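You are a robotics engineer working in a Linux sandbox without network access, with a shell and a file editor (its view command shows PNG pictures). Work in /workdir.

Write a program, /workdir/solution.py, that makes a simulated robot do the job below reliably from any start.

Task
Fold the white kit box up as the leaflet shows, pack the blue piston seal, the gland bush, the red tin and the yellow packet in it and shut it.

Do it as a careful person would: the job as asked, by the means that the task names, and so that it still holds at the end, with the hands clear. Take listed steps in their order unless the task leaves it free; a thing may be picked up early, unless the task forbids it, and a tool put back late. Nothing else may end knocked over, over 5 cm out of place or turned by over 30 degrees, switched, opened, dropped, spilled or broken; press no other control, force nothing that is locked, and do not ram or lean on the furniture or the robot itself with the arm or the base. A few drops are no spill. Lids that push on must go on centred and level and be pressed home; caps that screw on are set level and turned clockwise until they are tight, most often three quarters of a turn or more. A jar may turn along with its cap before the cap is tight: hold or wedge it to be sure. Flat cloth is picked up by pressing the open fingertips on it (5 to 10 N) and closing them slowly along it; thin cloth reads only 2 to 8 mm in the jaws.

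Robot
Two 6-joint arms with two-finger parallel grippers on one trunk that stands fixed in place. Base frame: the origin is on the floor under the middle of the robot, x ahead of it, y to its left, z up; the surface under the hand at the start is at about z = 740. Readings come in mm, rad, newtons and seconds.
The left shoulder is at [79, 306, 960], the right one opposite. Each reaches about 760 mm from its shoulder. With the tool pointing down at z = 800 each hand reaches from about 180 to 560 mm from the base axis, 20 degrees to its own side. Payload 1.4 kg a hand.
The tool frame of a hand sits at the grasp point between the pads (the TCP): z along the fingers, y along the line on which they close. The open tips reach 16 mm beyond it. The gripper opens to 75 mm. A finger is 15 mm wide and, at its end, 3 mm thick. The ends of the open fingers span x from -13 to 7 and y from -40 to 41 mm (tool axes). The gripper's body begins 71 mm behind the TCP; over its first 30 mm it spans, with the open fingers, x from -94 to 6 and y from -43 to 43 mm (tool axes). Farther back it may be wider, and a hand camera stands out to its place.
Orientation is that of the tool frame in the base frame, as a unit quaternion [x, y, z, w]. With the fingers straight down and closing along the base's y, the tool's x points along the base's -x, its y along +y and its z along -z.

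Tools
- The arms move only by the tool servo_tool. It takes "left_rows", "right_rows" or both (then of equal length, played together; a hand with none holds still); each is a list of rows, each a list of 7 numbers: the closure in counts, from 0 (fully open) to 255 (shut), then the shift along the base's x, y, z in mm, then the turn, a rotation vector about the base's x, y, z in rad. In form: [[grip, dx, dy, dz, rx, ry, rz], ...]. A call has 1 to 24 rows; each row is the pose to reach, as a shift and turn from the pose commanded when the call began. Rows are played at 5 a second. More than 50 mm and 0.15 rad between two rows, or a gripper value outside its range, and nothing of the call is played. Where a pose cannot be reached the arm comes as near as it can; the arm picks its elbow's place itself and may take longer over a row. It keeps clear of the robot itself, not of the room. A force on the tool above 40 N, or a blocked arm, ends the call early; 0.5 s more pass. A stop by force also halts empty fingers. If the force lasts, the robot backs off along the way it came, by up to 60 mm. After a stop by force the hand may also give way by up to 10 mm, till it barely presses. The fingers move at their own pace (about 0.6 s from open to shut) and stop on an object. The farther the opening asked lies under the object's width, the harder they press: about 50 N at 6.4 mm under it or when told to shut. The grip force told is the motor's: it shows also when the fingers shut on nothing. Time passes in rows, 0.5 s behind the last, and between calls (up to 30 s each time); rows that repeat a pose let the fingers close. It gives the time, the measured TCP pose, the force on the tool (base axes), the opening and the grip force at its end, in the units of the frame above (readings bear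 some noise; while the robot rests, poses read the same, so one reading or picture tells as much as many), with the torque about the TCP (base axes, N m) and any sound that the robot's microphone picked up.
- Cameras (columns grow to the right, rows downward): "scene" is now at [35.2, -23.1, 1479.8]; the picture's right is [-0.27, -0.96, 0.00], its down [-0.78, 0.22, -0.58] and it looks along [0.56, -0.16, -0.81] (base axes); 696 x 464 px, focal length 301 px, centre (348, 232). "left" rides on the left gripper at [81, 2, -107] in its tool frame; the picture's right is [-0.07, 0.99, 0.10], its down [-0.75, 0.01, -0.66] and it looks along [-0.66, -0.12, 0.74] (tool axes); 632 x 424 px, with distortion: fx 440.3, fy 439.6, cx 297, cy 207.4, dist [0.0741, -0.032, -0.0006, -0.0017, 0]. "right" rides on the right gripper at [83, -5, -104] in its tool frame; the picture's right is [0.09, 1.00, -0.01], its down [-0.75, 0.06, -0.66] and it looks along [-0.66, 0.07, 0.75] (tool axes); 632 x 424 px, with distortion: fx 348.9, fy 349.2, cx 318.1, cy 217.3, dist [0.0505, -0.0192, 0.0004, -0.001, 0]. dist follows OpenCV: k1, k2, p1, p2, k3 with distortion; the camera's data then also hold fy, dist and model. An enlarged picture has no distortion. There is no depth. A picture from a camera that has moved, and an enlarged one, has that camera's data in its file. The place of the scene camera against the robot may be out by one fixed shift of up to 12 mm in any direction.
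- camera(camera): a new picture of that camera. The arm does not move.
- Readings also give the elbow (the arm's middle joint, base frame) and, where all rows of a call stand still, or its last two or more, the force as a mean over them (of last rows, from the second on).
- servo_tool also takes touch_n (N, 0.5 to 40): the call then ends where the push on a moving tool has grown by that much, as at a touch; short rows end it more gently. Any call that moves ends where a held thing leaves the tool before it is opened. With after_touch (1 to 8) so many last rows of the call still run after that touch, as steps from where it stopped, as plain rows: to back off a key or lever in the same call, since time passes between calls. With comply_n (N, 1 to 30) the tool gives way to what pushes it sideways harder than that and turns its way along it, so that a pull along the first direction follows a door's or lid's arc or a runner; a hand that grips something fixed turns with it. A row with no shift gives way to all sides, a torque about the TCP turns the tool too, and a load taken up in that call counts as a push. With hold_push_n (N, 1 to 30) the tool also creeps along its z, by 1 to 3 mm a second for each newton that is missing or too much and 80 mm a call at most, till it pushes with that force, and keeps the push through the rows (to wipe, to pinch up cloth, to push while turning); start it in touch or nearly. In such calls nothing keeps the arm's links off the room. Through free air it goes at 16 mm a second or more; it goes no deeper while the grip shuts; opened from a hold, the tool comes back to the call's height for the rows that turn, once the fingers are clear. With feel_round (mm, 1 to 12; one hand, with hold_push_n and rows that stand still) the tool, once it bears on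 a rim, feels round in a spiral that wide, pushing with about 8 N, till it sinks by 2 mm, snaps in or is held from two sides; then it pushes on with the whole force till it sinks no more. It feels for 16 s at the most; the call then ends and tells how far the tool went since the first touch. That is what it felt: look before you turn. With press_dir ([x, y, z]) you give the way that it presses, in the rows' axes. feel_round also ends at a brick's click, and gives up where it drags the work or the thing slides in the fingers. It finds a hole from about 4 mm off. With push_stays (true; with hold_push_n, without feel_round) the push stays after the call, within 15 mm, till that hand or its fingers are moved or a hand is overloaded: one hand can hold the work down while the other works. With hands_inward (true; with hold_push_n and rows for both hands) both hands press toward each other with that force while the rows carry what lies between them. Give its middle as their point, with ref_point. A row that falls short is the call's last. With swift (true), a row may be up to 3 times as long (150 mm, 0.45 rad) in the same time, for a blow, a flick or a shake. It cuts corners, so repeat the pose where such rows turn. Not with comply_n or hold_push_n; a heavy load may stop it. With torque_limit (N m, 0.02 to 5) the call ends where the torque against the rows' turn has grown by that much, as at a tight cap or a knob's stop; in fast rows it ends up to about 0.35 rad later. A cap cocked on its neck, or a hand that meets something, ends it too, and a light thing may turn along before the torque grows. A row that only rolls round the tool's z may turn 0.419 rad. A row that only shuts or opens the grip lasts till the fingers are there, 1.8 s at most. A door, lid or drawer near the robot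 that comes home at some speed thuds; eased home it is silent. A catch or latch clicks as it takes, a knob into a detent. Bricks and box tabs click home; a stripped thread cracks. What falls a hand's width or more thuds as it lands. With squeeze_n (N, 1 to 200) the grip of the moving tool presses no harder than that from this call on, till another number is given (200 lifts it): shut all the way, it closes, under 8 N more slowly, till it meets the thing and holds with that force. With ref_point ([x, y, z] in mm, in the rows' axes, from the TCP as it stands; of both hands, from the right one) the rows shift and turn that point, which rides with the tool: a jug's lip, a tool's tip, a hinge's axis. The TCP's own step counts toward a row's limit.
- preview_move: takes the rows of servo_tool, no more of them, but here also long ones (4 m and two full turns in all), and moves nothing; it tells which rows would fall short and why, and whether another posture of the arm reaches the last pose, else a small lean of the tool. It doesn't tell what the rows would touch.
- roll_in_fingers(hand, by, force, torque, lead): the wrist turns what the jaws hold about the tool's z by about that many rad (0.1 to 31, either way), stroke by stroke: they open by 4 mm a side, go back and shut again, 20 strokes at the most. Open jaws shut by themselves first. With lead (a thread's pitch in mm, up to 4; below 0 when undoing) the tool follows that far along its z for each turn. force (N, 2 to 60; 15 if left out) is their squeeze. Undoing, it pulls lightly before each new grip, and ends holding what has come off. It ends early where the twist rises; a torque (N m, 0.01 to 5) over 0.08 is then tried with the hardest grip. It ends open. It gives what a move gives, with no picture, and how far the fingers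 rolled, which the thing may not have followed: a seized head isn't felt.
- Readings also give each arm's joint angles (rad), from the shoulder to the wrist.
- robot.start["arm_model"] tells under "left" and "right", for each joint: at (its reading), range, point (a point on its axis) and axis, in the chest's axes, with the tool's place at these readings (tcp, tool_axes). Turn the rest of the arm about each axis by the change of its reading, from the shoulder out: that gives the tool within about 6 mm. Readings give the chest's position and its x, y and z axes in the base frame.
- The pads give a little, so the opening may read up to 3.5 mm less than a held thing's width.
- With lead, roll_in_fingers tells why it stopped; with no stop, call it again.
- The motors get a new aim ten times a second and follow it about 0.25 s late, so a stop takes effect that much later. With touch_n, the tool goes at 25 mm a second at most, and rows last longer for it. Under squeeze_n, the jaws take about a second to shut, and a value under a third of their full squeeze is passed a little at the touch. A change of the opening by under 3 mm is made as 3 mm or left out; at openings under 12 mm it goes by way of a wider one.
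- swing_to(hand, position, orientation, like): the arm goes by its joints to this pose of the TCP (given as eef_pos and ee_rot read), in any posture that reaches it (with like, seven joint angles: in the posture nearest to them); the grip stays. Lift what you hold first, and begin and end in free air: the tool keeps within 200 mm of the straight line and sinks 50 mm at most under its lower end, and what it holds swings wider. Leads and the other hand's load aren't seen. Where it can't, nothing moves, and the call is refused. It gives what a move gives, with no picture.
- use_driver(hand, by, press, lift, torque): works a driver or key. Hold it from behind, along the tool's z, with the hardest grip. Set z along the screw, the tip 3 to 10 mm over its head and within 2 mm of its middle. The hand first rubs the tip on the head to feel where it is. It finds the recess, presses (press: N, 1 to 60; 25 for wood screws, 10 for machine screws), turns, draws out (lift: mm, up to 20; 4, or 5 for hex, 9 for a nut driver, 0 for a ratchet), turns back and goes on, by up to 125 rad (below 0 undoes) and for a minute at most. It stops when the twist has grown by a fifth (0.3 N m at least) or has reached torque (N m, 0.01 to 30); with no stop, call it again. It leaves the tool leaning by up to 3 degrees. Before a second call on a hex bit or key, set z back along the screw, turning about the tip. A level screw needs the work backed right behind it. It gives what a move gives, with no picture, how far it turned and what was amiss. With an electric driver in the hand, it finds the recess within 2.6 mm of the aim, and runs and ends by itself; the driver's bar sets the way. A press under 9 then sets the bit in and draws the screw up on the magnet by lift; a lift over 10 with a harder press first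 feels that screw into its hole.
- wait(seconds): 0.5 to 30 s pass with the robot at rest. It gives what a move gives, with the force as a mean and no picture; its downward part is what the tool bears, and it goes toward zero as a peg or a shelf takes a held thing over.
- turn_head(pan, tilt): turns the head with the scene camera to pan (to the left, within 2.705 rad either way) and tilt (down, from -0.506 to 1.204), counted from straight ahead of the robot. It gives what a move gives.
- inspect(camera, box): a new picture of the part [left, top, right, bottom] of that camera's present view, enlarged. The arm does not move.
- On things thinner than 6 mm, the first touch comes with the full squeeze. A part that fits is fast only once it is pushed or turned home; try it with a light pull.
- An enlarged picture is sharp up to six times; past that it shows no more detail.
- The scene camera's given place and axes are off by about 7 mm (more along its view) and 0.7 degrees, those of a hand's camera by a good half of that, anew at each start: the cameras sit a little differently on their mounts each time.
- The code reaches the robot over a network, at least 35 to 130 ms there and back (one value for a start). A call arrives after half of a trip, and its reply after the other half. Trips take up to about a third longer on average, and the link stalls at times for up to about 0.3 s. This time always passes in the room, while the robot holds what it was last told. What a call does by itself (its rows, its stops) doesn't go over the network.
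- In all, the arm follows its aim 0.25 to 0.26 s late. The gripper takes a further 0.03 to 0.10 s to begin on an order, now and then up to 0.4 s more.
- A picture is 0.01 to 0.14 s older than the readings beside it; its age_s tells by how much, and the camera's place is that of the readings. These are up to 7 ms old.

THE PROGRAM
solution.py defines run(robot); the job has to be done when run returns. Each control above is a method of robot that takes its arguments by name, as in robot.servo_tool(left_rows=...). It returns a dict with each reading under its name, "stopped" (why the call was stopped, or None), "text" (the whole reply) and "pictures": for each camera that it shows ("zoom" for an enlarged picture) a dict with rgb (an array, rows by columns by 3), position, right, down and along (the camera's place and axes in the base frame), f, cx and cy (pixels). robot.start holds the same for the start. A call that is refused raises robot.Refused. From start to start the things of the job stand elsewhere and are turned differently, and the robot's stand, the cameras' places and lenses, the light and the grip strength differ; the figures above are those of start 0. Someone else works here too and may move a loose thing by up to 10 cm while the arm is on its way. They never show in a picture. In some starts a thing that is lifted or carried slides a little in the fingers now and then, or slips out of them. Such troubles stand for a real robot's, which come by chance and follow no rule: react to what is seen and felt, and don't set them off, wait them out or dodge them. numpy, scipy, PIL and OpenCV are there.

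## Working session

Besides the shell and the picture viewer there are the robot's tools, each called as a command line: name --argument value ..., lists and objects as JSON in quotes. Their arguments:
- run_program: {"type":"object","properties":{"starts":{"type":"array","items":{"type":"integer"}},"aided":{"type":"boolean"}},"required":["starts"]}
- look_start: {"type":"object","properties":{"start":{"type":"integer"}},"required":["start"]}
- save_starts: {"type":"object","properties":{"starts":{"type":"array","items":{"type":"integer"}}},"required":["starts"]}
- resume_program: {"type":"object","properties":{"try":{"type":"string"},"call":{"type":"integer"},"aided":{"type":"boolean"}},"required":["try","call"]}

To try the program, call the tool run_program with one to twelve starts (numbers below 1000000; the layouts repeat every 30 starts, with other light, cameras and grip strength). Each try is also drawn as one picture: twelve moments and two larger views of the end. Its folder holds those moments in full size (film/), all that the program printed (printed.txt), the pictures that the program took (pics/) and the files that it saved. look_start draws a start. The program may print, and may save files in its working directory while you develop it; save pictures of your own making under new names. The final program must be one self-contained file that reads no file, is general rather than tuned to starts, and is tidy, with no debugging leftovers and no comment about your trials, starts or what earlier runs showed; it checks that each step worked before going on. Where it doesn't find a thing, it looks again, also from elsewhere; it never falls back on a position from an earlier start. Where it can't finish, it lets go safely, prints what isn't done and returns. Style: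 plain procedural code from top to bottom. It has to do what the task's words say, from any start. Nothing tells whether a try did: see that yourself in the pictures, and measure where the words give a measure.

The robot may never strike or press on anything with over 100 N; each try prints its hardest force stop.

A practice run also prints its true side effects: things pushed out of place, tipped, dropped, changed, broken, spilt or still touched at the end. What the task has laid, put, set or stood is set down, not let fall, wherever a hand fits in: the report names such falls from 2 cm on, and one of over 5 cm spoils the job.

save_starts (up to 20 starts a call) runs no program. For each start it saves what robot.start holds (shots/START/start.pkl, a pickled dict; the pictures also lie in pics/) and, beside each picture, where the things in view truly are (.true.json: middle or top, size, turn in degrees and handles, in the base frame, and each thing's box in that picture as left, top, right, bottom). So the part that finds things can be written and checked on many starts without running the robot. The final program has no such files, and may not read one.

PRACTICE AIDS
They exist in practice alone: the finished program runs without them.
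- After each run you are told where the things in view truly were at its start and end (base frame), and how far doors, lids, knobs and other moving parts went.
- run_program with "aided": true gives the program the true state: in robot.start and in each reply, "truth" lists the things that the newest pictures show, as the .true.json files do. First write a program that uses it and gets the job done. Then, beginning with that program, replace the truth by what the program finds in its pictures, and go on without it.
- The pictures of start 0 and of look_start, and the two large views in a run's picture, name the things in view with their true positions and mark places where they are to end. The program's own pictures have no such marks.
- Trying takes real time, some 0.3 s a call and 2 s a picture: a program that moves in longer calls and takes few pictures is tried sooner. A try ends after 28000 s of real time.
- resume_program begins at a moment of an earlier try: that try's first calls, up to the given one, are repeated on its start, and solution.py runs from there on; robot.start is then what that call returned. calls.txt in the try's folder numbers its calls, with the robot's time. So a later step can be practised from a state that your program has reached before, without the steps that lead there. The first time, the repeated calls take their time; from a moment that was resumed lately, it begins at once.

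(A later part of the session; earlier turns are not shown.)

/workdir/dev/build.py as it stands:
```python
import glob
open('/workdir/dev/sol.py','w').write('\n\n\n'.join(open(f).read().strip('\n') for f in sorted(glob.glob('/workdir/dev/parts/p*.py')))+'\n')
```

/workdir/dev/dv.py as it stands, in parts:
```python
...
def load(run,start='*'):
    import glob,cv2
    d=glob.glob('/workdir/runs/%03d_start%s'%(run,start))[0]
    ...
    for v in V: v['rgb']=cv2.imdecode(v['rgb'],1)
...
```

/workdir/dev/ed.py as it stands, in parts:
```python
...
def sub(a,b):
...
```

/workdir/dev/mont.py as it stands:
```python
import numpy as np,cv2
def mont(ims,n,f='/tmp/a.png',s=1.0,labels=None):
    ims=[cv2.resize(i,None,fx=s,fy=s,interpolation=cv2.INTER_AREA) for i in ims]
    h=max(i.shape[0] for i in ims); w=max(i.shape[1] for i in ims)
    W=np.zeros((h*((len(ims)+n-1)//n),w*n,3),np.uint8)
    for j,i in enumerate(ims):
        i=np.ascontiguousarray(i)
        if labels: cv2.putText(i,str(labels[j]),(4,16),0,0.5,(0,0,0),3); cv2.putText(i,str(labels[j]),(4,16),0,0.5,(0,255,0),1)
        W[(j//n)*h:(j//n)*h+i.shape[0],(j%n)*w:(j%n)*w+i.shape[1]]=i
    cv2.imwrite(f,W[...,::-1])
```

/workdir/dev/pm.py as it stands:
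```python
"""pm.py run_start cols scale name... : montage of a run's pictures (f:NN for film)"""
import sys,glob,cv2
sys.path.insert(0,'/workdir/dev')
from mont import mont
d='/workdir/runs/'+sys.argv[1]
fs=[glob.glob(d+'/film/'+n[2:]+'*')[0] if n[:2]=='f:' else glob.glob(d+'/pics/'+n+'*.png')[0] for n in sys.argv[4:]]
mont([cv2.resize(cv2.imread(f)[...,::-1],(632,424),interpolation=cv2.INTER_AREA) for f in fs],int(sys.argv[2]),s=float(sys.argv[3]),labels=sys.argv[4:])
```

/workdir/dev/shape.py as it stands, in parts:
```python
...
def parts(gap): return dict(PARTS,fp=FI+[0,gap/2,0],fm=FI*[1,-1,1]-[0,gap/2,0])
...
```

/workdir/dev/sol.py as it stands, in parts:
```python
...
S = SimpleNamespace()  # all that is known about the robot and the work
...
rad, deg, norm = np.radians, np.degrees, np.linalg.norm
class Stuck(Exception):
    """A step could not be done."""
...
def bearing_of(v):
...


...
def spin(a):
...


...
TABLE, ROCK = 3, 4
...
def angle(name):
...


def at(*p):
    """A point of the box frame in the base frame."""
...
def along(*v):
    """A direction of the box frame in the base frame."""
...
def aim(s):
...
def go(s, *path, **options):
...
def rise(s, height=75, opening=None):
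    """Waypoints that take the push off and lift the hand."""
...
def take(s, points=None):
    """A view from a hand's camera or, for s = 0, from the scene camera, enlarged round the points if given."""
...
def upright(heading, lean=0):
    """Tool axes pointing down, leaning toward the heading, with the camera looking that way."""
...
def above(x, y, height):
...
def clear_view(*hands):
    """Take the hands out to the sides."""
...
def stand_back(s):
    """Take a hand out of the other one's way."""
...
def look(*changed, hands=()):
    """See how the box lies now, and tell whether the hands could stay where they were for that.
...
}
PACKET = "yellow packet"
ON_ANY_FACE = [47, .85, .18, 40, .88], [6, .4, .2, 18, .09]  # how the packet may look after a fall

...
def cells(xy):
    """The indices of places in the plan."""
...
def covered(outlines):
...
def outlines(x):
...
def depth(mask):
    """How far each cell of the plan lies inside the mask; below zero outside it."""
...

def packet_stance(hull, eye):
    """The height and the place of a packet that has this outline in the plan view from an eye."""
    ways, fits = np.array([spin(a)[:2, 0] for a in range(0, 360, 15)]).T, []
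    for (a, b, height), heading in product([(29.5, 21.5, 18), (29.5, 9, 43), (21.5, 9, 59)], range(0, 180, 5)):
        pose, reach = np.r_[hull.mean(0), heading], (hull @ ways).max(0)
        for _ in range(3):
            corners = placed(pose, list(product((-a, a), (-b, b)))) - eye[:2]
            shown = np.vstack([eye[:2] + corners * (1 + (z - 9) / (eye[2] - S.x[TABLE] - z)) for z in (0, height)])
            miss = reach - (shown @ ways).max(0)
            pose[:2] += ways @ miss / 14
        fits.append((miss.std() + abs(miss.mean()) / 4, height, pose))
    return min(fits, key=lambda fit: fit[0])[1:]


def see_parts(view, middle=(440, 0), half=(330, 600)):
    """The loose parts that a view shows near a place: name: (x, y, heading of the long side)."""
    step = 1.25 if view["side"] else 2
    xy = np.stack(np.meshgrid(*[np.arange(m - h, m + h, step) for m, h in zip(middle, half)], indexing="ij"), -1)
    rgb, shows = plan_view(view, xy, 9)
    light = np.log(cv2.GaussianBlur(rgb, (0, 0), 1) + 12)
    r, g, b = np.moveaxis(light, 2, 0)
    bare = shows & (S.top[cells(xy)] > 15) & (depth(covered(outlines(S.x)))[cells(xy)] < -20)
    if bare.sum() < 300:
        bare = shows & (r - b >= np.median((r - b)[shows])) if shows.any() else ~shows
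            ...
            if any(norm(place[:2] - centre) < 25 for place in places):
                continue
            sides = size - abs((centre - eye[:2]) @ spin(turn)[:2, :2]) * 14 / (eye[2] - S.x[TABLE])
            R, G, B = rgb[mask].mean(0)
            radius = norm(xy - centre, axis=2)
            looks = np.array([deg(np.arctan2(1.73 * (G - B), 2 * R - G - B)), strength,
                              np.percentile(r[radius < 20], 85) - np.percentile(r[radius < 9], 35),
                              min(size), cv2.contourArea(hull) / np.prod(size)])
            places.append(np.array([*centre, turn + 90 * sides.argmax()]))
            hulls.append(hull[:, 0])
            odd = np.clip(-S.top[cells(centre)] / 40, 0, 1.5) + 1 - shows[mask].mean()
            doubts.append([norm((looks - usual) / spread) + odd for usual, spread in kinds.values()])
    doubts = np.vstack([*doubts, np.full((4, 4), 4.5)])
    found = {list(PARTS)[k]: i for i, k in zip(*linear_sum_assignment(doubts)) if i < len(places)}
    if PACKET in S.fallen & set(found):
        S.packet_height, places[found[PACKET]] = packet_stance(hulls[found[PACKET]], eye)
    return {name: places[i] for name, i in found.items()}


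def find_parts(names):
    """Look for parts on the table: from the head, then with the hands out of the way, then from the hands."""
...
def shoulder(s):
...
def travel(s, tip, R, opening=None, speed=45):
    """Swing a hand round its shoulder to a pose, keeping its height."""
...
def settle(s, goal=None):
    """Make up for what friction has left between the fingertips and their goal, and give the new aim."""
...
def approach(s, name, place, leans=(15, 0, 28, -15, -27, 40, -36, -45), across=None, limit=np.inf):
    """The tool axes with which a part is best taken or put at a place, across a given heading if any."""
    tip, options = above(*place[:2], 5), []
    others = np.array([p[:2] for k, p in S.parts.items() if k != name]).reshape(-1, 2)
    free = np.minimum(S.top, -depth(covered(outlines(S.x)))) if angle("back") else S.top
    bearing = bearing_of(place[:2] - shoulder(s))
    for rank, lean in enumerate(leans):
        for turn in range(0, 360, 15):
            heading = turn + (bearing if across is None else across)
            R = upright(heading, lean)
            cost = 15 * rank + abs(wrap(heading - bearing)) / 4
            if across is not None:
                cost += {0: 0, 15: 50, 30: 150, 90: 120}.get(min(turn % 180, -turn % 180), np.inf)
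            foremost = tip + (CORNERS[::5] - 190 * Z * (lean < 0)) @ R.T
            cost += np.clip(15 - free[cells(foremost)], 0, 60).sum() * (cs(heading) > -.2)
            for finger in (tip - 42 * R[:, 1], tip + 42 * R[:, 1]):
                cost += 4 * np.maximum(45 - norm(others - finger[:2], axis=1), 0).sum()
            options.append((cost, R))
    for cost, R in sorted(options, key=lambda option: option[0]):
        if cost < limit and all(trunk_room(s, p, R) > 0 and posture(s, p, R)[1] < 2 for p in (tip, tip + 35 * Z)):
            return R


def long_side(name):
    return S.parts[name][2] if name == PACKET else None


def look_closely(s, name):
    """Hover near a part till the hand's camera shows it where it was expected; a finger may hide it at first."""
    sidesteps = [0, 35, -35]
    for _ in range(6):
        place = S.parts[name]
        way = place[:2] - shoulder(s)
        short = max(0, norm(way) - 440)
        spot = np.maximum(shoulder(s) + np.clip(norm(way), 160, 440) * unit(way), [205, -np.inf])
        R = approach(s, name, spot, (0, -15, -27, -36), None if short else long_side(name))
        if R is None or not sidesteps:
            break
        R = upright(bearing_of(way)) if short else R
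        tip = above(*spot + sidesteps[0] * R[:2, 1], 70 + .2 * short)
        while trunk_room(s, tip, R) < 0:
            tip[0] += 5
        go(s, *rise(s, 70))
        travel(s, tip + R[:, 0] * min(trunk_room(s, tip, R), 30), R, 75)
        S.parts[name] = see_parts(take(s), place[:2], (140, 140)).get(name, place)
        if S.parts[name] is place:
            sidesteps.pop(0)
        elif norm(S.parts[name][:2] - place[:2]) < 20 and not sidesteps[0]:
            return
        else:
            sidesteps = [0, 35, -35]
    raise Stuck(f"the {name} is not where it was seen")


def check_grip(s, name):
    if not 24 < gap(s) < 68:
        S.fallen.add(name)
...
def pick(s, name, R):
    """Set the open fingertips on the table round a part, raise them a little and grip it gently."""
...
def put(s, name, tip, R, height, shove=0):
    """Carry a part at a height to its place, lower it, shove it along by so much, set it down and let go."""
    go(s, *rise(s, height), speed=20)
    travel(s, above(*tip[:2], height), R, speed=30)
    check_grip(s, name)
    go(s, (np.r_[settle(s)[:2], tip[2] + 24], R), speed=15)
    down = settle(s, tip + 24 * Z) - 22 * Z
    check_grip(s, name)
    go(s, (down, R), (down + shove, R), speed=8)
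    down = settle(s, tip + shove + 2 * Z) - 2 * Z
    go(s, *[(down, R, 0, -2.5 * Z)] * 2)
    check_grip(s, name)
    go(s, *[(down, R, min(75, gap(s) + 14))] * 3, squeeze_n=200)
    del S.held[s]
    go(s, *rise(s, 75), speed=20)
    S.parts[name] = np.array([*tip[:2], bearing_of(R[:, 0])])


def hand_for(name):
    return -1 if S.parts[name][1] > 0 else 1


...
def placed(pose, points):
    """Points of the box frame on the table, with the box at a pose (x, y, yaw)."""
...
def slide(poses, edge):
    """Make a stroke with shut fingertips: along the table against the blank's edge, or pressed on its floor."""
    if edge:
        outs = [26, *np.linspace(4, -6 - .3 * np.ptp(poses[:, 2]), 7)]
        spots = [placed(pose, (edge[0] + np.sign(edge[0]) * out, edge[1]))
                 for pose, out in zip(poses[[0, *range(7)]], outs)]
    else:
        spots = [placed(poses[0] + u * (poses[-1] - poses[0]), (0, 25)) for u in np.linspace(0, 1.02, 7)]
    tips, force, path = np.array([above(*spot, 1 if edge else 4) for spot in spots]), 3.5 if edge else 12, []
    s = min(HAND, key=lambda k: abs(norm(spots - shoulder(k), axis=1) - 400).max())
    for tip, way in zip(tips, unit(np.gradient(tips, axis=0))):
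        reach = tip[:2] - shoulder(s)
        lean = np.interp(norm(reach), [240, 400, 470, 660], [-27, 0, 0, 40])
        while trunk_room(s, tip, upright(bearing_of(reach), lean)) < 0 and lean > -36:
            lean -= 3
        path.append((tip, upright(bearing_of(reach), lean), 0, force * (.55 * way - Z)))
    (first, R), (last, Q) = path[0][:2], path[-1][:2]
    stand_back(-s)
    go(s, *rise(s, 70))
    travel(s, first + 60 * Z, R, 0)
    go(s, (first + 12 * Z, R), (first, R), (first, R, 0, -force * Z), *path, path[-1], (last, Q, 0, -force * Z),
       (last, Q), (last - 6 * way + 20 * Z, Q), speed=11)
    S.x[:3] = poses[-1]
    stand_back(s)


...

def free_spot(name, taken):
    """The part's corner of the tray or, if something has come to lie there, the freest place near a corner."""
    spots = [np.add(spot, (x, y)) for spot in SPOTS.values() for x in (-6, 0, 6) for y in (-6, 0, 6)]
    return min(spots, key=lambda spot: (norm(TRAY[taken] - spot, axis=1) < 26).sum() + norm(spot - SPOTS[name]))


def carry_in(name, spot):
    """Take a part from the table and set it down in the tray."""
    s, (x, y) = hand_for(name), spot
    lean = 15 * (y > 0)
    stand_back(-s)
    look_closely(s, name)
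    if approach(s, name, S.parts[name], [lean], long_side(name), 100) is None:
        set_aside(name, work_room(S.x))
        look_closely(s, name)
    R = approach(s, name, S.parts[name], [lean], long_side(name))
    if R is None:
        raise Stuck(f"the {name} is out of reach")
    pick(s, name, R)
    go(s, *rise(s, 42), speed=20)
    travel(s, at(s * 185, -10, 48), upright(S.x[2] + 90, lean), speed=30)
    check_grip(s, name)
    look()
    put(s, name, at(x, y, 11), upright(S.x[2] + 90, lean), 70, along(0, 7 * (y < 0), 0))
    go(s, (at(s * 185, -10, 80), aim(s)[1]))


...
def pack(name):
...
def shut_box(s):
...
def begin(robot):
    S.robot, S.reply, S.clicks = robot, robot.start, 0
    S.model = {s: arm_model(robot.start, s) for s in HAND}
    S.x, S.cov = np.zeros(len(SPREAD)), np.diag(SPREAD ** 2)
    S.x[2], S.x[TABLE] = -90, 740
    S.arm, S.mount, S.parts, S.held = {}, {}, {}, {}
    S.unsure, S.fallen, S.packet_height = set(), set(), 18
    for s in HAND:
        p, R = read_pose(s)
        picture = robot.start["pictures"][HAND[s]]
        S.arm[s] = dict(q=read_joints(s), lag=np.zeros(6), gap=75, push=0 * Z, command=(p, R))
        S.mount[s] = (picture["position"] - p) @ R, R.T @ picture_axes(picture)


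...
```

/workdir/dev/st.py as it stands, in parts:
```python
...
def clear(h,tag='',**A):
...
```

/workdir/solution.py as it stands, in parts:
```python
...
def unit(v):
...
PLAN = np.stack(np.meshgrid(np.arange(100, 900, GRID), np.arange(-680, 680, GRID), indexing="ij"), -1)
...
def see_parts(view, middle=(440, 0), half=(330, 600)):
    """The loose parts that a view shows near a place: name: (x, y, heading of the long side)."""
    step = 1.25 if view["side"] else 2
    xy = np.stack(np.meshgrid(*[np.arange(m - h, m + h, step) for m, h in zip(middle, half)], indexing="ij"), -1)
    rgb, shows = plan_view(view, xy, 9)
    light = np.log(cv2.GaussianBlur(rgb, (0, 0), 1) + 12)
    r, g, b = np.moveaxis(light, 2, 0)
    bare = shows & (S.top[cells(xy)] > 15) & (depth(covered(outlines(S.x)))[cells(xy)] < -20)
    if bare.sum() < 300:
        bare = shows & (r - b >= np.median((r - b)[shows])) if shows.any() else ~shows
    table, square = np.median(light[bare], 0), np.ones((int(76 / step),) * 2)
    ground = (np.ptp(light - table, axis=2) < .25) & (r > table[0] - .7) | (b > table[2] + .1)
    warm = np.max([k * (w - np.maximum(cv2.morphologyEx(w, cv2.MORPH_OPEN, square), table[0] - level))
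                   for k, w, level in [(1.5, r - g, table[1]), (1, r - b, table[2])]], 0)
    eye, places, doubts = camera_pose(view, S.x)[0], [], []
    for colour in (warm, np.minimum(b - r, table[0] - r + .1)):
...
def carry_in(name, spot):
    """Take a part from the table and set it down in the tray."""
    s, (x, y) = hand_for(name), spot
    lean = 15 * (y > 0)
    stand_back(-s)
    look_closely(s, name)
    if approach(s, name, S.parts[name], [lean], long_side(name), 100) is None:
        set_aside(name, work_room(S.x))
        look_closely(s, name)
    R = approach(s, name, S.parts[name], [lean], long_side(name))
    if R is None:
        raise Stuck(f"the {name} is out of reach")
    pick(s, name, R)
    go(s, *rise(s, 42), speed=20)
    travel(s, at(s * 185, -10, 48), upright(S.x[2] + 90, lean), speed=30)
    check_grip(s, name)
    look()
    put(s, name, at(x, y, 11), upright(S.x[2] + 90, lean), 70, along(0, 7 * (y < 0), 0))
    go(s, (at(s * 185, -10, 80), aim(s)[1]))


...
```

```bash
cd /workdir/dev; cat > /tmp/e2.py <<'E'
from ed import *
sub('[6, .4, .2, 18, .09]','[4, .4, .2, 18, .09]')
put('''def packet_stance(hull, eye):
    """The place of a packet that has this outline in the plan view from an eye, on whichever face it may lie."""
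    ways, fits = np.array([spin(a)[:2, 0] for a in range(0, 360, 15)]).T, []
    for (a, b, height), heading in product([(29.5, 21.5, FLAT), (29.5, 9, 43), (21.5, 9, 59)], range(0, 180, 5)):
        place = np.r_[hull.mean(0), heading, height]
        for _ in range(3):
            corners = placed(place, list(product((-a, a), (-b, b)))) - eye[:2]
            shown = np.vstack([eye[:2] + corners * (1 + (z - 9) / (eye[2] - S.x[TABLE] - z)) for z in (0, height)])
            miss = (hull @ ways).max(0) - (shown @ ways).max(0)
            place[:2] += ways @ miss / 14
        fits.append((miss.std() + abs(miss.mean()) / 4, place))
    return min(fits, key=lambda fit: fit[0])[1]
''')
sub('''PACKET = "yellow packet"
''','''FLAT = 18  # the height of a part that lies flat
PACKET = "yellow packet"
''')
sub('name: (x, y, heading of the long side).','name: (x, y, heading of the long side, height).')
sub('turn + 90 * sides.argmax()]))','turn + 90 * sides.argmax(), FLAT]))')
sub('S.packet_height, places[found[PACKET]] = ','places[found[PACKET]] = ')
sub('''    S.arm, S.mount, S.parts, S.held = {}, {}, {}, {}
    S.unsure, S.fallen, S.packet_height = set(), set(), 18
''','''    S.arm, S.mount, S.parts, S.held, S.unsure, S.fallen = {}, {}, {}, {}, set(), set()
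''')
sub('bearing_of(R[:, 0])])','bearing_of(R[:, 0]), FLAT])')
put('''def free_room():
    """How far each cell of the plan is from the table's edge and, once its walls stand, from the box."""
    return np.minimum(S.top, -depth(covered(outlines(S.x)))) if angle("back") else S.top
''',after='settle')
sub('''    free = np.minimum(S.top, -depth(covered(outlines(S.x)))) if angle("back") else S.top
    bearing = bearing_of(place[:2] - shoulder(s))
''','''    free, bearing = free_room(), bearing_of(place[:2] - shoulder(s))
''')
put('''def lay_flat(s, name):
    """Tip over a part that stands on a narrow face, with a sideways stroke of the shut fingertips."""
    place = S.parts[name]
    R, tip = approach(s, name, place, across=place[2]), above(*place[:2], 32)
    if R is None:
        raise Stuck(f"the {name} is out of reach")
    way = max([k * spin(place[2])[:, 1] for k in (-1, 1)], key=lambda way: free_room()[cells(tip + 60 * way)])
    start = tip - np.clip(free_room()[cells(tip)] - 12, 14, 30) * way
    travel(s, start + 45 * Z, R, 0)
    go(s, (start, R), (tip + 22 * way, R), (tip + 22 * way + 45 * Z, R), speed=10)
    S.parts[name] = np.r_[place[:2] + 35 * way[:2], place[2], FLAT]
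''',after='long_side')
sub('''        S.parts[name] = see_parts(take(s), place[:2], (140, 140)).get(name, place)
        if S.parts[name] is place:
            sidesteps.pop(0)
        elif norm(S.parts[name][:2] - place[:2]) < 20 and not sidesteps[0]:
            return
        else:
            sidesteps = [0, 35, -35]
    raise''','''        S.parts[name] = see_parts(take(s), place[:2], (140, 140)).get(name, place)
        if S.parts[name] is place:
            sidesteps.pop(0)
            continue
        S.fallen.discard(name)
        if S.parts[name][3] > FLAT:
            lay_flat(s, name)
        elif norm(S.parts[name][:2] - place[:2]) < 20 and not sidesteps[0]:
            return
        sidesteps = [0, 35, -35]
    S.fallen.add(name)
    raise''')
put('''def hand_for(name):
    return -1 if S.parts[name][1] > (S.x[1] if angle("back") else 0) else 1
''')
put('''def draw_off(s, name):
    """Draw a part away from the tray's wall, with the shut fingertips on its top or in its hole."""
    R, way = upright(S.x[2] + 90, 10), along(s, 0, 0)
    tip = above(*S.parts[name][:2], 13 if name == PACKET else 10) + 3 * way
    travel(s, tip + 55 * Z, R, 0)
    go(s, (tip + 22 * Z, R), speed=12)
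    tip = settle(s) - 22 * Z
    go(s, *[(tip + out * way + up * Z, R) for out, up in [(0, 0), (70, 0), (65, 20), (65, 60)]], speed=10)
    S.parts[name][:2] += 55 * way[:2]
''',after='free_spot')
sub('''    stand_back(-s)
    look_closely(s, name)
    if approach''','''    stand_back(-s)
    look_closely(s, name)
    for _ in range(3):
        if depth(covered(outlines(S.x)))[cells(S.parts[name])] > -60:
            draw_off(s, name)
            look_closely(s, name)
    if approach''')
sub('upright(S.x[2] + 90, lean), 70, along','upright(S.x[2] + 90, lean), 64, along')
E
PYTHONPATH=. python3 /tmp/e2.py; cat res.py full.py; grep -n "S.parts" sol.py | grep -v "\[:2\]" ; ls -d ../runs/10[0-7]*; grep -n "pack\|carry" ../runs/103_start101/log.txt | head
```

```text
"""res.py run_start call 'code' : write a resume wrapper"""
import sys
open('/workdir/solution.py','w').write(f"""import sys; sys.path.insert(0,'/workdir/dev')
import sol,dv
from dv import *
def run(robot): main(robot,go,('{sys.argv[1]}',{sys.argv[2]}))
def go():
    table_hooks(); fold_hooks(); lift_hooks(); exec({sys.argv[3]!r},vars(sol))
""")
import sys; sys.path.insert(0,'/workdir/dev')
import sol,dv
from dv import *
def run(robot): main(robot,go)
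def go():
    table_hooks(); fold_hooks(); lift_hooks(); sol.run(S.robot)
1000:                    S.parts[name] = place
1084:    return S.parts[name][2] if name == PACKET else None
1089:    place = S.parts[name]
1104:        place = S.parts[name]
1118:        if S.parts[name] is place:
1122:        if S.parts[name][3] > FLAT:
1171:    return -1 if S.parts[name][1] > (S.x[1] if angle("back") else 0) else 1
1188:    y, R = S.parts[name][1], axes([-sn(38), 0, -cs(38)], [0, s, 0])
1211:        R = approach(s, name, S.parts[name], across=long_side(name))
1221:        (draw_near if S.parts[name][0] > 280 else sweep_out)(s, name)
1318:    for name in sorted(PARTS, key=lambda name: -abs(S.parts[name][1])):
1319:        if depth(needed)[cells(S.parts[name])] > -30:
1699:        if depth(covered(outlines(S.x)))[cells(S.parts[name])] > -60:
1702:    if approach(s, name, S.parts[name], [lean], long_side(name), 100) is None:
1705:    R = approach(s, name, S.parts[name], [lean], long_side(name))
1973:    S.arm, S.mount, S.parts, S.held, S.unsure, S.fallen = {}, {}, {}, {}, set(), set()
../runs/100_start65
../runs/101_start65
../runs/102_start100
../runs/102_start101
../runs/102_start102
../runs/102_start103
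../runs/102_start104
../runs/102_start105
../runs/102_start106
../runs/102_start107
../runs/102_start108
../runs/102_start109
../runs/102_start110
../runs/102_start111
../runs/103_start101
../runs/103_start109
../runs/104_start109
../runs/105_start109
../runs/106_start101
../runs/107_start65
74:PRINT The box is folded, packed and shut.
```

```bash
cd /workdir; tail -22 runs/103_start101/log.txt | cut -c1-170; python3 - <<'E'
import pickle,sys
sys.path.insert(0,'dev')
for r in ('103_start101','103_start109'):
    st=pickle.load(open(f'runs/{r}/states.pkl','rb')); print(sorted(st)[-30:])
    H=pickle.load(open(f'runs/{r}/hist.pkl','rb')); last=None
    for n,s,_ in H:
        k=[x for x in s if x in('look_closely','pick','put','shut_lid')]
        if 'pack' in s and k!=last: print(n,k,end='; ')
        last=k
    print()
E
sed -n 80,140p dev/dv.py
```

```text
618 look t613 0.74 [-17.8  -3.   -0.7] RF83/90 RW93/94 rock33/34
633 look t635 0.78 [-5.7 -4.2 -0.7] B35/?
643 close b [-7.5  3.8] [90.0]
657 pick t655 [348, -63, -92, 0] Lid0 LW95 RW94 | l e[-1  0 -1] F[0 0 0] g52
662 look t659 0.80 [-5.6 -4.2 -0.8]
676 put [ 376.6 -103.9  177.2] [ 378.  -99. -111.]
685 close g [1.9 5.6] [0.0]
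699 pick t690 [348, -63, -92, 0]  | l e[ 1 -3 -5] F[0 0 2] g35
704 look t695 0.82 [-5.6 -4.1 -0.8]
722 put [382.  -35.1 177.2] [389. -29. 173.]
735 close r [-2.5  3.8] [90.0]
749 pick t729 [348, -63, -92, 0]  | r e[-1 -4 -3] F[0 0 1] g41
754 look t733 0.77 [-5.7 -4.3 -0.8]
774 put [ 316.6 -102.   177.2] [ 323. -102. -106.]
783 close y [-5.9  2. ] [147.26]
799 pick t766 [348, -63, -92, 0]  | r e[-1 -6 -2] F[0 1 1] g38
804 look t769 0.77 [-5.9 -4.3 -0.8]
818 put [325.  -29.4 177.2] [334. -27.  -2.]
824 look t782 0.77 [-5.7 -4.3 -0.8] B32/36
874 shut_lid t837 [340, -59, -93, 0] R91 B90 Lid95 Fl85 | l e[-2  3  1] F[1 0 0] g65
PRINT The box is folded, packed and shut.
881 end real1010 t848 [340, -59, -93, 0] 
[215, 249, 254, 276, 310, 313, 333, 338, 358, 361, 391, 394, 418, 421, 433, 483, 522, 525, 541, 549, 577, 588, 618, 633, 662, 704, 754, 804, 824, 881]
640 ['look_closely']; 645 ['pick']; 659 []; 664 ['put']; 678 []; 682 ['look_closely']; 687 ['pick']; 701 []; 706 ['put']; 724 []; 732 ['look_closely']; 737 ['pick']; 751 []; 756 ['put']; 776 []; 780 ['look_closely']; 785 ['pick']; 801 []; 806 ['put']; 820 []; 
[187, 201, 237, 242, 264, 296, 299, 319, 324, 344, 347, 373, 397, 400, 412, 462, 499, 502, 518, 526, 554, 565, 593, 608, 639, 683, 737, 781, 803, 860]
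615 ['look_closely']; 620 ['pick']; 636 []; 641 ['put']; 655 []; 659 ['look_closely']; 664 ['pick']; 680 []; 685 ['put']; 707 []; 715 ['look_closely']; 720 ['pick']; 734 []; 739 ['put']; 755 []; 759 ['look_closely']; 764 ['pick']; 778 []; 783 ['put']; 799 []; 
    t=D.T.get(name); return np.array(t['centre'][:2]+[t['yaw']]) if t else np.zeros(3)
def gauge():
    b=D.T.get(''); return S.x[:4]-(b['centre'][:2]+[b['yaw'],b['foot_top_z'][0]]) if b else S.x[:4]
def table_hooks():
    hook('steady',lambda r,v:None if r else log(D.n,'unsteady',v['side'],'%.2f'%D.share))
    hook('see_blank',lambda r:log(D.n,'blank %.2f'%D.share,S.x[:3]))
    hook('find_parts',lambda r,n:log(D.n,'place',S.place,[(k[0],(S.parts[k][:2]-tp(k)[:2]).round().tolist(),round(S.parts[k][-1],1).item()) for k in n]))
    hook('look_closely',lambda r,s,k:log(D.n,'close',k[0],S.parts[k][:2]-D.p[:2],S.parts[k][2:].round(2).tolist()),lambda s,k:setattr(D,'p',S.parts[k].copy()))
    hook('pick',lambda r,s,*a:show('pick',[s]))
    hook('put',lambda r,s,k,*a:log(D.n,'put',S.parts[k],tp(k)))
    hook('slide',lambda r,g,e:log(D.n,'slide',e and e[1],g[-1]))
    for n in ('make_room','calibrate'): hook(n,lambda r,n=n:(mark(),log(D.n,n,'t%.0f'%S.reply['t'],gauge())))
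def look_after(r,*ch,**k):
    out=[]; bad=False; names=[c[0] for c in ch]
    for t,nm in SH.items():
        e=sol.angle(nm)
        if t in D.T and D.n-D.fresh.get(t,0)<3:
            v=D.T[t]['now']
            if nm in names or abs(e-v)>6: out.append('%s%d/%d'%(AB[t],round(e),round(v)))
            if D.fix and abs(e-v)>12: S.x[sol.FOLD[nm]]=v; out[-1]+='!'
        elif nm in names: out.append('%s%d/?'%(AB[t],round(e)))
    log(D.n,'look t%.0f %.2f'%(S.reply['t'],D.share),gauge()[:3],*out,*(['rock%d/%d'%(S.x[4],D.T['']['tilt'])] if S.x[4] or D.T.get('',{}).get('tilt') else [])); mark()
D.fix=False
def fold_hooks():
    hook('look',look_after); sol.print=lambda *a:log('PRINT',*a)
    for n in ('crease_top','roll_front','tip_box','raise_lid','twist_wings','twist_flap','shut_lid'): hook(n,lambda r,s,*a,n=n:show(n,[s]))
D.looks=[]
_fh=fold_hooks
def fold_hooks():
    _fh(); hook('look',None,lambda *a,**k:(D.looks.append((D.n,a,k,S.x.copy())),pickle.dump(D.looks,open('looks.pkl','wb'))))
def lift_hooks():
    o=[]
    def rec(r,s,*p,**k):
        if len(p[-1])>3 and p[-1][2]==44: o.append('/'.join('%.0f'%D.T[n]['now'] for n in D.w if n in D.T))
    def pre(s,crease,*a,**k): D.w=['front wall','wall top','inner wall'] if crease[1] else [sol.HAND[s]+' side']; o.clear()
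    hook('go',rec); hook("lift_edge",lambda r,*a,**k:log('LIFT',a[-1],*o[2:]),pre)
D.w=[]
```

```bash
cd /workdir; cat > dev/sa.txt <<'E'
S.fallen=set()
for k in S.parts: S.parts[k]=np.r_[S.parts[k][:3],FLAT]
def to_wall(s,name,y):
    R=upright(S.x[2]+90,deg(np.arcsin(-aim(s)[1][2,0])))
    put(s,name,at(s*165,y,8),R,48)
    R=upright(S.x[2]+90,0)
    go(s,(at(s*215,y,60),R,0),(at(s*215,y,6),R),(at(s*133,y,6),R),(at(s*170,y,20),R),(at(s*190,y,90),R,75),speed=12)
    clear_view(-1,1); look(); S.fallen.add(name); find_parts([name])
for name,y in (("gland bush",30),("red tin",0),("yellow packet",-20)):
    s=hand_for(name)
    if name!="gland bush":
        stand_back(-s); look_closely(s,name); pick(s,name,approach(s,name,S.parts[name],[0],long_side(name)))
    to_wall(s,name,y)
    pack(name)
shut_box(-1)
E
python3 dev/res.py 103_start101 704 'exec(open("/workdir/dev/sa.txt").read())'
```

```text
(no output)
```

resume_program --try "103_start101" --call 704 --aided true

```text
start 101: the program ran to its end; ended at 696 s after 4 calls; force stops 0; side effects: gland bush was let fall 3 cm into its place; picture: runs/109_start101/film.png
truly, at the start (base frame, mm): white kit box middle [448.0, -66.0, 750.0], turned -123.0 degrees; blue piston seal middle [576.0, 135.0, 756.0], turned -129.0 degrees; white kit box inside top [449.0, -67.0, 752.0], turned -123.0 degrees; gland bush middle [542.0, 288.0, 758.0], turned 174.0 degrees; red tin middle [295.0, -173.0, 758.0], turned -42.0 degrees; yellow packet middle [344.0, -364.0, 757.0], turned -32.0 degrees; white kit box right side middle [389.0, -158.0, 750.0], turned to 0.0 degrees (shut 90.0, open 0.0); white kit box right front ear middle [306.0, -105.0, 750.0], turned to -0.0 degrees (shut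 90.0, open 0.0); white kit box right back ear middle [470.0, -210.0, 750.0], turned to 0.0 degrees (shut 90.0, open 0.0); white kit box front wall middle [366.0, -14.0, 750.0], turned to -0.0 degrees (shut 90.0, open 0.0); white kit box wall top middle [345.0, 0.0, 750.0], turned to -0.0 degrees (shut 90.0, open 0.0); white kit box back wall middle [529.0, -118.0, 750.0], turned to -0.0 degrees (shut 90.0, open 0.0); white kit box right lid wing middle [556.0, -253.0, 750.0], turned to 0.0 degrees (shut 90.0, open 0.0); white kit box inner wall middle [323.0, 13.0, 750.0], turned to 0.0 degrees (shut 90.0, open 0.0); white kit box lid middle [607.0, -168.0, 750.0], turned to 0.0 degrees (shut 90.0, open 0.0); white kit box left side middle [507.0, 26.0, 750.0], turned to 0.0 degrees (shut 90.0, open 0.0)
truly, at the end (base frame, mm): white kit box middle [348.0, -63.0, 750.0], turned -92.0 degrees; blue piston seal middle [379.0, -99.0, 759.0], turned -113.0 degrees; white kit box inside top [349.0, -63.0, 752.0], turned -92.0 degrees; gland bush middle [520.0, 289.0, 758.0], turned 105.0 degrees; red tin middle [440.0, -356.0, 758.0], turned -114.0 degrees; yellow packet middle [344.0, -364.0, 757.0], turned -32.0 degrees; white kit box right side middle [345.0, -149.0, 773.0], turned to 90.3 degrees (shut 90.0, open 0.0); white kit box left lid wing middle [510.0, 12.0, 832.0], turned to 94.8 degrees (shut 90.0, open 0.0); white kit box right lid wing middle [504.0, -149.0, 832.0], turned to 93.8 degrees (shut 90.0, open 0.0); white kit box right back ear middle [417.0, -126.0, 772.0], turned to 89.5 degrees (shut 90.0, open 0.0); white kit box right front ear middle [275.0, -118.0, 772.0], turned to 89.6 degrees (shut 90.0, open 0.0); white kit box left back ear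 middle [421.0, -5.0, 772.0], turned to 89.4 degrees (shut 90.0, open 0.0); white kit box left side middle [351.0, 23.0, 773.0], turned to 91.1 degrees (shut 90.0, open 0.0); white kit box lid middle [515.0, -69.0, 817.0], turned to 0.1 degrees (shut 90.0, open 0.0); white kit box lid flap middle [568.0, -71.0, 875.0], turned to 61.7 degrees (shut 90.0, open 0.0); white kit box wall top middle [277.0, -61.0, 796.0], turned to 79.4 degrees (shut 90.0, open 0.0)
truly, parts that move: white kit box right side turns from 90 (shut) to 0 (open) degrees: 0 at the start, 0 to 90.3 on the way, 90.3 at the end; white kit box right front ear turns from 90 (shut) to 0 (open) degrees: -0 at the start, -0 to 90.9 on the way, 89.6 at the end; white kit box right back ear turns from 90 (shut) to 0 (open) degrees: 0 at the start, 0 to 90 on the way, 89.5 at the end; white kit box front wall turns from 90 (shut) to 0 (open) degrees: -0 at the start, -0 to 90.7 on the way, 89.5 at the end; white kit box wall top turns from 90 (shut) to 0 (open) degrees: -0 at the start, -0 to 82.3 on the way, 79.4 at the end; white kit box back wall turns from 90 (shut) to 0 (open) degrees: -0 at the start, -1.2 to 88.9 on the way, 35.5 at the end; white kit box right lid wing turns from 90 (shut) to 0 (open) degrees: 0 at the start, 0 to 172 on the way, 93.8 at the end; white kit box inner wall turns from 90 (shut) to 0 (open) degrees: 0 at the start, 0 to 132.9 on the way, 99.6 at the end
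```

```bash
cd /workdir; cat runs/109_start101/log.txt | cut -c1-250; sed -n '698,708p' runs/103_start101/calls.txt; tail -3 runs/103_start101/calls.txt; cat runs/109_start101/calls.txt | tail -8
```

```text
STUCK the gland bush is not in the jaws ['<module>', '<module>', 'to_wall', 'put', 'check_grip']
708 end real2 t696 [348, -63, -92, 0] L91 R90 LF90 RF90 LB89 RB90 F90 T79 I100 B36 LW95 RW94 Fl62
698 684.9 s preview_move
699 690.1 s servo_tool
700 690.2 s preview_move
701 691.5 s servo_tool
702 691.6 s preview_move
703 694.6 s servo_tool
704 694.7 s inspect
705 695.2 s preview_move
706 696.4 s servo_tool
707 696.5 s preview_move
708 698.7 s servo_tool
879 840.9 s camera
880 843.7 s preview_move
881 847.7 s servo_tool
701 691.5 s servo_tool
702 691.6 s preview_move
703 693.4 s servo_tool
704 693.5 s inspect
705 693.7 s preview_move
706 694.7 s servo_tool
707 694.8 s preview_move
708 696.2 s servo_tool
```

```bash
cd /workdir; python3 - <<'E'
s=open('dev/sa.txt').read()
s=s.replace('(("gland bush",30),','(("blue piston seal",45),("gland bush",20),').replace('if name!="gland bush":','if 1:')
open('dev/sa.txt','w').write(s)
E
python3 dev/res.py 103_start101 633 'exec(open("/workdir/dev/sa.txt").read())'
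```

```text
(no output)
```

resume_program --try "103_start101" --call 633 --aided true

```text
start 101: the program ran to its end; ended at 1054 s after 488 calls; force stops 0; side effects: none; picture: runs/110_start101/film.png
truly, at the start (base frame, mm): white kit box middle [448.0, -66.0, 750.0], turned -123.0 degrees; blue piston seal middle [576.0, 135.0, 756.0], turned -129.0 degrees; white kit box inside top [449.0, -67.0, 752.0], turned -123.0 degrees; gland bush middle [542.0, 288.0, 758.0], turned 174.0 degrees; red tin middle [295.0, -173.0, 758.0], turned -42.0 degrees; yellow packet middle [344.0, -364.0, 757.0], turned -32.0 degrees; white kit box right side middle [389.0, -158.0, 750.0], turned to 0.0 degrees (shut 90.0, open 0.0); white kit box right front ear middle [306.0, -105.0, 750.0], turned to -0.0 degrees (shut 90.0, open 0.0); white kit box right back ear middle [470.0, -210.0, 750.0], turned to 0.0 degrees (shut 90.0, open 0.0); white kit box front wall middle [366.0, -14.0, 750.0], turned to -0.0 degrees (shut 90.0, open 0.0); white kit box wall top middle [345.0, 0.0, 750.0], turned to -0.0 degrees (shut 90.0, open 0.0); white kit box back wall middle [529.0, -118.0, 750.0], turned to -0.0 degrees (shut 90.0, open 0.0); white kit box right lid wing middle [556.0, -253.0, 750.0], turned to 0.0 degrees (shut 90.0, open 0.0); white kit box inner wall middle [323.0, 13.0, 750.0], turned to 0.0 degrees (shut 90.0, open 0.0); white kit box lid middle [607.0, -168.0, 750.0], turned to 0.0 degrees (shut 90.0, open 0.0); white kit box left side middle [507.0, 26.0, 750.0], turned to 0.0 degrees (shut 90.0, open 0.0)
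truly, at the end (base frame, mm): white kit box middle [341.0, -64.0, 750.0], turned -93.0 degrees; white kit box inside top [342.0, -64.0, 752.0], turned -93.0 degrees; white kit box left side middle [345.0, 22.0, 773.0], turned to 91.1 degrees (shut 90.0, open 0.0); white kit box left lid wing middle [349.0, 17.0, 776.0], turned to 94.3 degrees (shut 90.0, open 0.0); white kit box right side middle [337.0, -150.0, 773.0], turned to 90.3 degrees (shut 90.0, open 0.0); white kit box right lid wing middle [342.0, -145.0, 776.0], turned to 93.3 degrees (shut 90.0, open 0.0); white kit box left front ear middle [273.0, -3.0, 772.0], turned to 89.6 degrees (shut 90.0, open 0.0); white kit box right front ear middle [267.0, -118.0, 772.0], turned to 89.6 degrees (shut 90.0, open 0.0); white kit box lid middle [348.0, -64.0, 793.0], turned to 94.3 degrees (shut 90.0, open 0.0); white kit box wall top middle [270.0, -60.0, 796.0], turned to 79.4 degrees (shut 90.0, open 0.0); white kit box lid flap middle [278.0, -61.0, 773.0], turned to 85.4 degrees (shut 90.0, open 0.0); white kit box inner wall middle [274.0, -61.0, 774.0], turned to 99.6 degrees (shut 90.0, open 0.0); white kit box front wall middle [266.0, -60.0, 773.0], turned to 89.5 degrees (shut 90.0, open 0.0); white kit box back wall middle [416.0, -67.0, 773.0], turned to 87.3 degrees (shut 90.0, open 0.0)
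truly, parts that move: white kit box right side turns from 90 (shut) to 0 (open) degrees: 0 at the start, 0 to 90.3 on the way, 90.3 at the end; white kit box right front ear turns from 90 (shut) to 0 (open) degrees: -0 at the start, -0 to 90.9 on the way, 89.6 at the end; white kit box right back ear turns from 90 (shut) to 0 (open) degrees: 0 at the start, 0 to 90 on the way, 89.4 at the end; white kit box front wall turns from 90 (shut) to 0 (open) degrees: -0 at the start, -0 to 90.7 on the way, 89.5 at the end; white kit box wall top turns from 90 (shut) to 0 (open) degrees: -0 at the start, -0 to 82.3 on the way, 79.4 at the end; white kit box back wall turns from 90 (shut) to 0 (open) degrees: -0 at the start, -1.2 to 90.5 on the way, 87.3 at the end; white kit box right lid wing turns from 90 (shut) to 0 (open) degrees: 0 at the start, 0 to 172 on the way, 93.3 at the end; white kit box inner wall turns from 90 (shut) to 0 (open) degrees: 0 at the start, 0 to 132.9 on the way, 99.6 at the end
```

```bash
cd /workdir; cat runs/110_start101/log.txt | cut -c1-200; ls runs/110_start101/pics | grep png | tail -50 | tr '\n' ' '
```

```text
642 close b [-8.1  3.7] [90.0, 18.0]
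656 pick t653 [348, -63, -92, 0] L91 R90 LF90 RF90 LB89 RB90 F90 T79 I100 B36 LW95 RW94 Fl62 | l e[-2 -6 -4] F[0 1 1] g52
674 put [395.1  95.5 177.3  18. ] [ 400.  100. -113.]
681 look t675 0.74 [-5.8 -4.1 -0.8]
682 place [ 430. -130. -102.] [('b', [-4.0, -4.0], 18.0)]
688 close b [0.6 1.2] [90.0, 18.0]
701 close b [-0.6 -4.4] [90.0, 18.0]
715 pick t705 [348, -68, -92, 0]  | l e[0 1 0] F[0 0 0] g51
720 look t708 0.79 [-5.9 -4.  -0.9]
734 put [ 376.3 -108.8  177.1   18. ] [ 377. -104. -100.]
742 close g [1.4 5.4] [165.96, 18.0]
760 pick t741 [348, -68, -92, 0]  | l e[0 0 1] F[0 0 0] g35
782 put [370.3  91.8 177.1  18. ] [371.  97. 174.]
789 look t768 0.77 [-5.8 -4.1 -0.9]
790 place [ 430. -130. -102.] [('g', [-7.0, -5.0], 18.0)]
796 close g [ 0.4 -0.1] [26.57, 18.0]
809 close g [-4.4  1.9] [180.0, 18.0]
825 pick t800 [348, -68, -92, 0]  | l e[-4 -5 -4] F[0 0 2] g35
830 look t802 0.79 [-6.  -4.1 -0.9]
848 put [381.7 -40.1 177.1  18. ] [391. -34. 177.]
860 close r [-1.9  3.8] [90.0, 18.0]
874 pick t837 [348, -68, -92, 0]  | r e[-2 -4 -3] F[0 0 1] g41
894 put [ 333.8 -236.9  177.1   18. ] [ 343. -233. -107.]
901 look t861 0.76 [-5.9 -4.2 -0.9]
902 place [ 430. -130. -102.] [('r', [-4.0, -6.0], 18.0)]
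908 close r [0.  1.2] [90.0, 18.0]
921 close r [ 6.9 -1.2] [90.0, 18.0]
937 pick t892 [348, -68, -92, 0]  | r e[ 1 -4 -2] F[0 0 1] g41
942 look t895 0.78 [-5.9 -4.2 -0.9]
960 put [ 316.3 -107.   177.1   18. ] [ 329. -104. -120.]
968 close y [-5.8  1.9] [147.72, 18.0]
982 pick t926 [348, -68, -92, 0]  | r e[ 0 -5 -2] F[0 0 1] g38
998 put [ 313.9 -236.   177.1   18. ] [ 316. -234.   -2.]
1005 look t947 0.82 [-5.9 -4.1 -0.8]
1006 place [ 430. -130. -102.] [('y', [-6.0, -3.0], 18.0)]
1012 close y [-2.6  0.9] [0.0, 18.0]
1025 close y [8.3 5.5] [4.4, 18.0]
1039 pick t977 [348, -68, -92, 0]  | r e[-1  0  0] F[0 0 0] g39
1044 look t980 0.81 [-6.  -4.2 -0.9]
1060 put [324.9 -34.3 177.1  18. ] [332. -31.  -2.]
1066 look t994 0.76 [-5.8 -4.2 -0.8] B31/36
1116 shut_lid t1050 [341, -64, -93, 0] B90 Lid94 Fl85 | l e[-1  2  1] F[0 0 0] g65
1121 end real403 t1054 [341, -64, -93, 0] 
1021_zoom.png 1026_right.png 1063_zoom.png 1064_scene.png 1065_zoom.png 1070_right.png 1083_right.png 1102_zoom.png 1121_zoom.png 1122_zoom.png 1123_left.png 1124_right.png 1178_zoom.png 1179_left.png 1180_right.png 685_right.png 694_left.png 734_zoom.png 735_scene.png 736_zoom.png 741_left.png 754_left.png 773_zoom.png 791_zoom.png 796_left.png 844_zoom.png 845_scene.png 846_zoom.png 851_left.png 864_left.png 885_zoom.png 907_zoom.png 916_right.png 958_zoom.png 959_scene.png 960_zoom.png 965_right.png 978_right.png 999_zoom.png 
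```

```bash
cd /workdir; python3 dev/pm.py 110_start101 4 0.5 734_ 754_ 844_ 864_ 958_ 978_ 1063_ 1121_
cat > dev/sb.txt <<'E'
S.fallen=set()
for k in S.parts: S.parts[k]=np.r_[S.parts[k][:3],FLAT]
name=PACKET; s=hand_for(name)
for turn,out in ((0,-10),(90,25),(0,35)):
    stand_back(-s); look_closely(s,name); R=approach(s,name,S.parts[name],[0],long_side(name)); pick(s,name,R)
    put(s,name,above(330,-s*310,8),upright(turn),48)
    R=upright(0,-32); pick(s,name,R)
    R=upright(s*out*0.5,50); spot=shoulder(s)+420*spin(s*out*.5)[:2,0]
    go(s,*rise(s,80)); travel(s,above(*spot,80),R); go(s,(above(*spot,40),R),*[(above(*spot,28 if turn==0 else 20),R)]*2,speed=10)
    go(s,*[(aim(s)[0],R,75)]*5,squeeze_n=200); go(s,*rise(s,120),speed=15); S.held.clear()
    clear_view(-1,1); look(); S.fallen.add(name); find_parts([name])
pack(name)
E
python3 dev/res.py 103_start109 608 'exec(open("/workdir/dev/sb.txt").read())'
```

```text
(no output)
```

View /tmp/a.png

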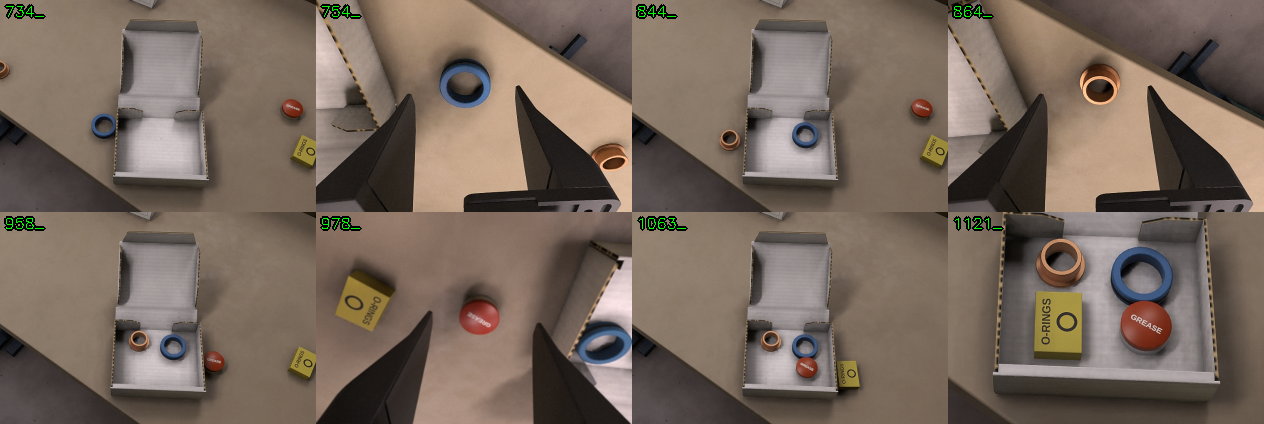

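```bash
cd /workdir/dev; cat > /tmp/e3.py <<'E'
from ed import *
put('''def draw_off(s, name):
    """Draw a part away from the tray's wall, with the shut fingertips on its top or in its hole."""
    place, R = S.parts[name][:2], upright(S.x[2] + 90, 10)
    lack = np.maximum([85 - from_box(), 2 * (40 - S.top), 270 - PLAN[..., 0]], 0).sum(0)
    way = np.r_[PLAN.reshape(-1, 2)[(3 * lack + norm(PLAN - place, axis=2)).argmin()] - place, 0]
    tip = above(*place, 13 if name == PACKET else 10) + 3 * unit(way)
    travel(s, tip + 55 * Z, R, 0)
    go(s, (tip + 22 * Z, R), speed=12)
    tip = settle(s) - 22 * Z
    go(s, *[(tip + u * way + up * Z, R) for u, up in [(0, 0), (1, 0), (.93, 20), (.93, 60)]], speed=10)
    S.parts[name][:2] += .85 * way[:2]
''')
put('''def from_box():
    """How far each cell of the plan is from the box."""
    return -depth(covered(outlines(S.x)))
''',after='depth')
sub('np.minimum(S.top, -depth(covered(outlines(S.x))))','np.minimum(S.top, from_box())')
sub('(depth(covered(outlines(S.x)))[cells(xy)] < -20)','(from_box()[cells(xy)] > 20)')
sub('if depth(covered(outlines(S.x)))[cells(S.parts[name])] > -60:','if from_box()[cells(S.parts[name])] < 60:')
sub('''    travel(s, at(s * 185, -10, 48), upright(S.x[2] + 90, lean), speed=30)
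''','''    beside = max((at(s * 185, ahead, 48) for ahead in (-10, 10, 30)), key=lambda p: min(S.top[cells(p)], 30))
    travel(s, beside, upright(S.x[2] + 90, lean), speed=30)
''')
E
PYTHONPATH=. python3 /tmp/e3.py; cat ../solution.py
```

```text
import sys; sys.path.insert(0,'/workdir/dev')
import sol,dv
from dv import *
def run(robot): main(robot,go,('103_start109',608))
def go():
    table_hooks(); fold_hooks(); lift_hooks(); exec('exec(open("/workdir/dev/sb.txt").read())',vars(sol))
```

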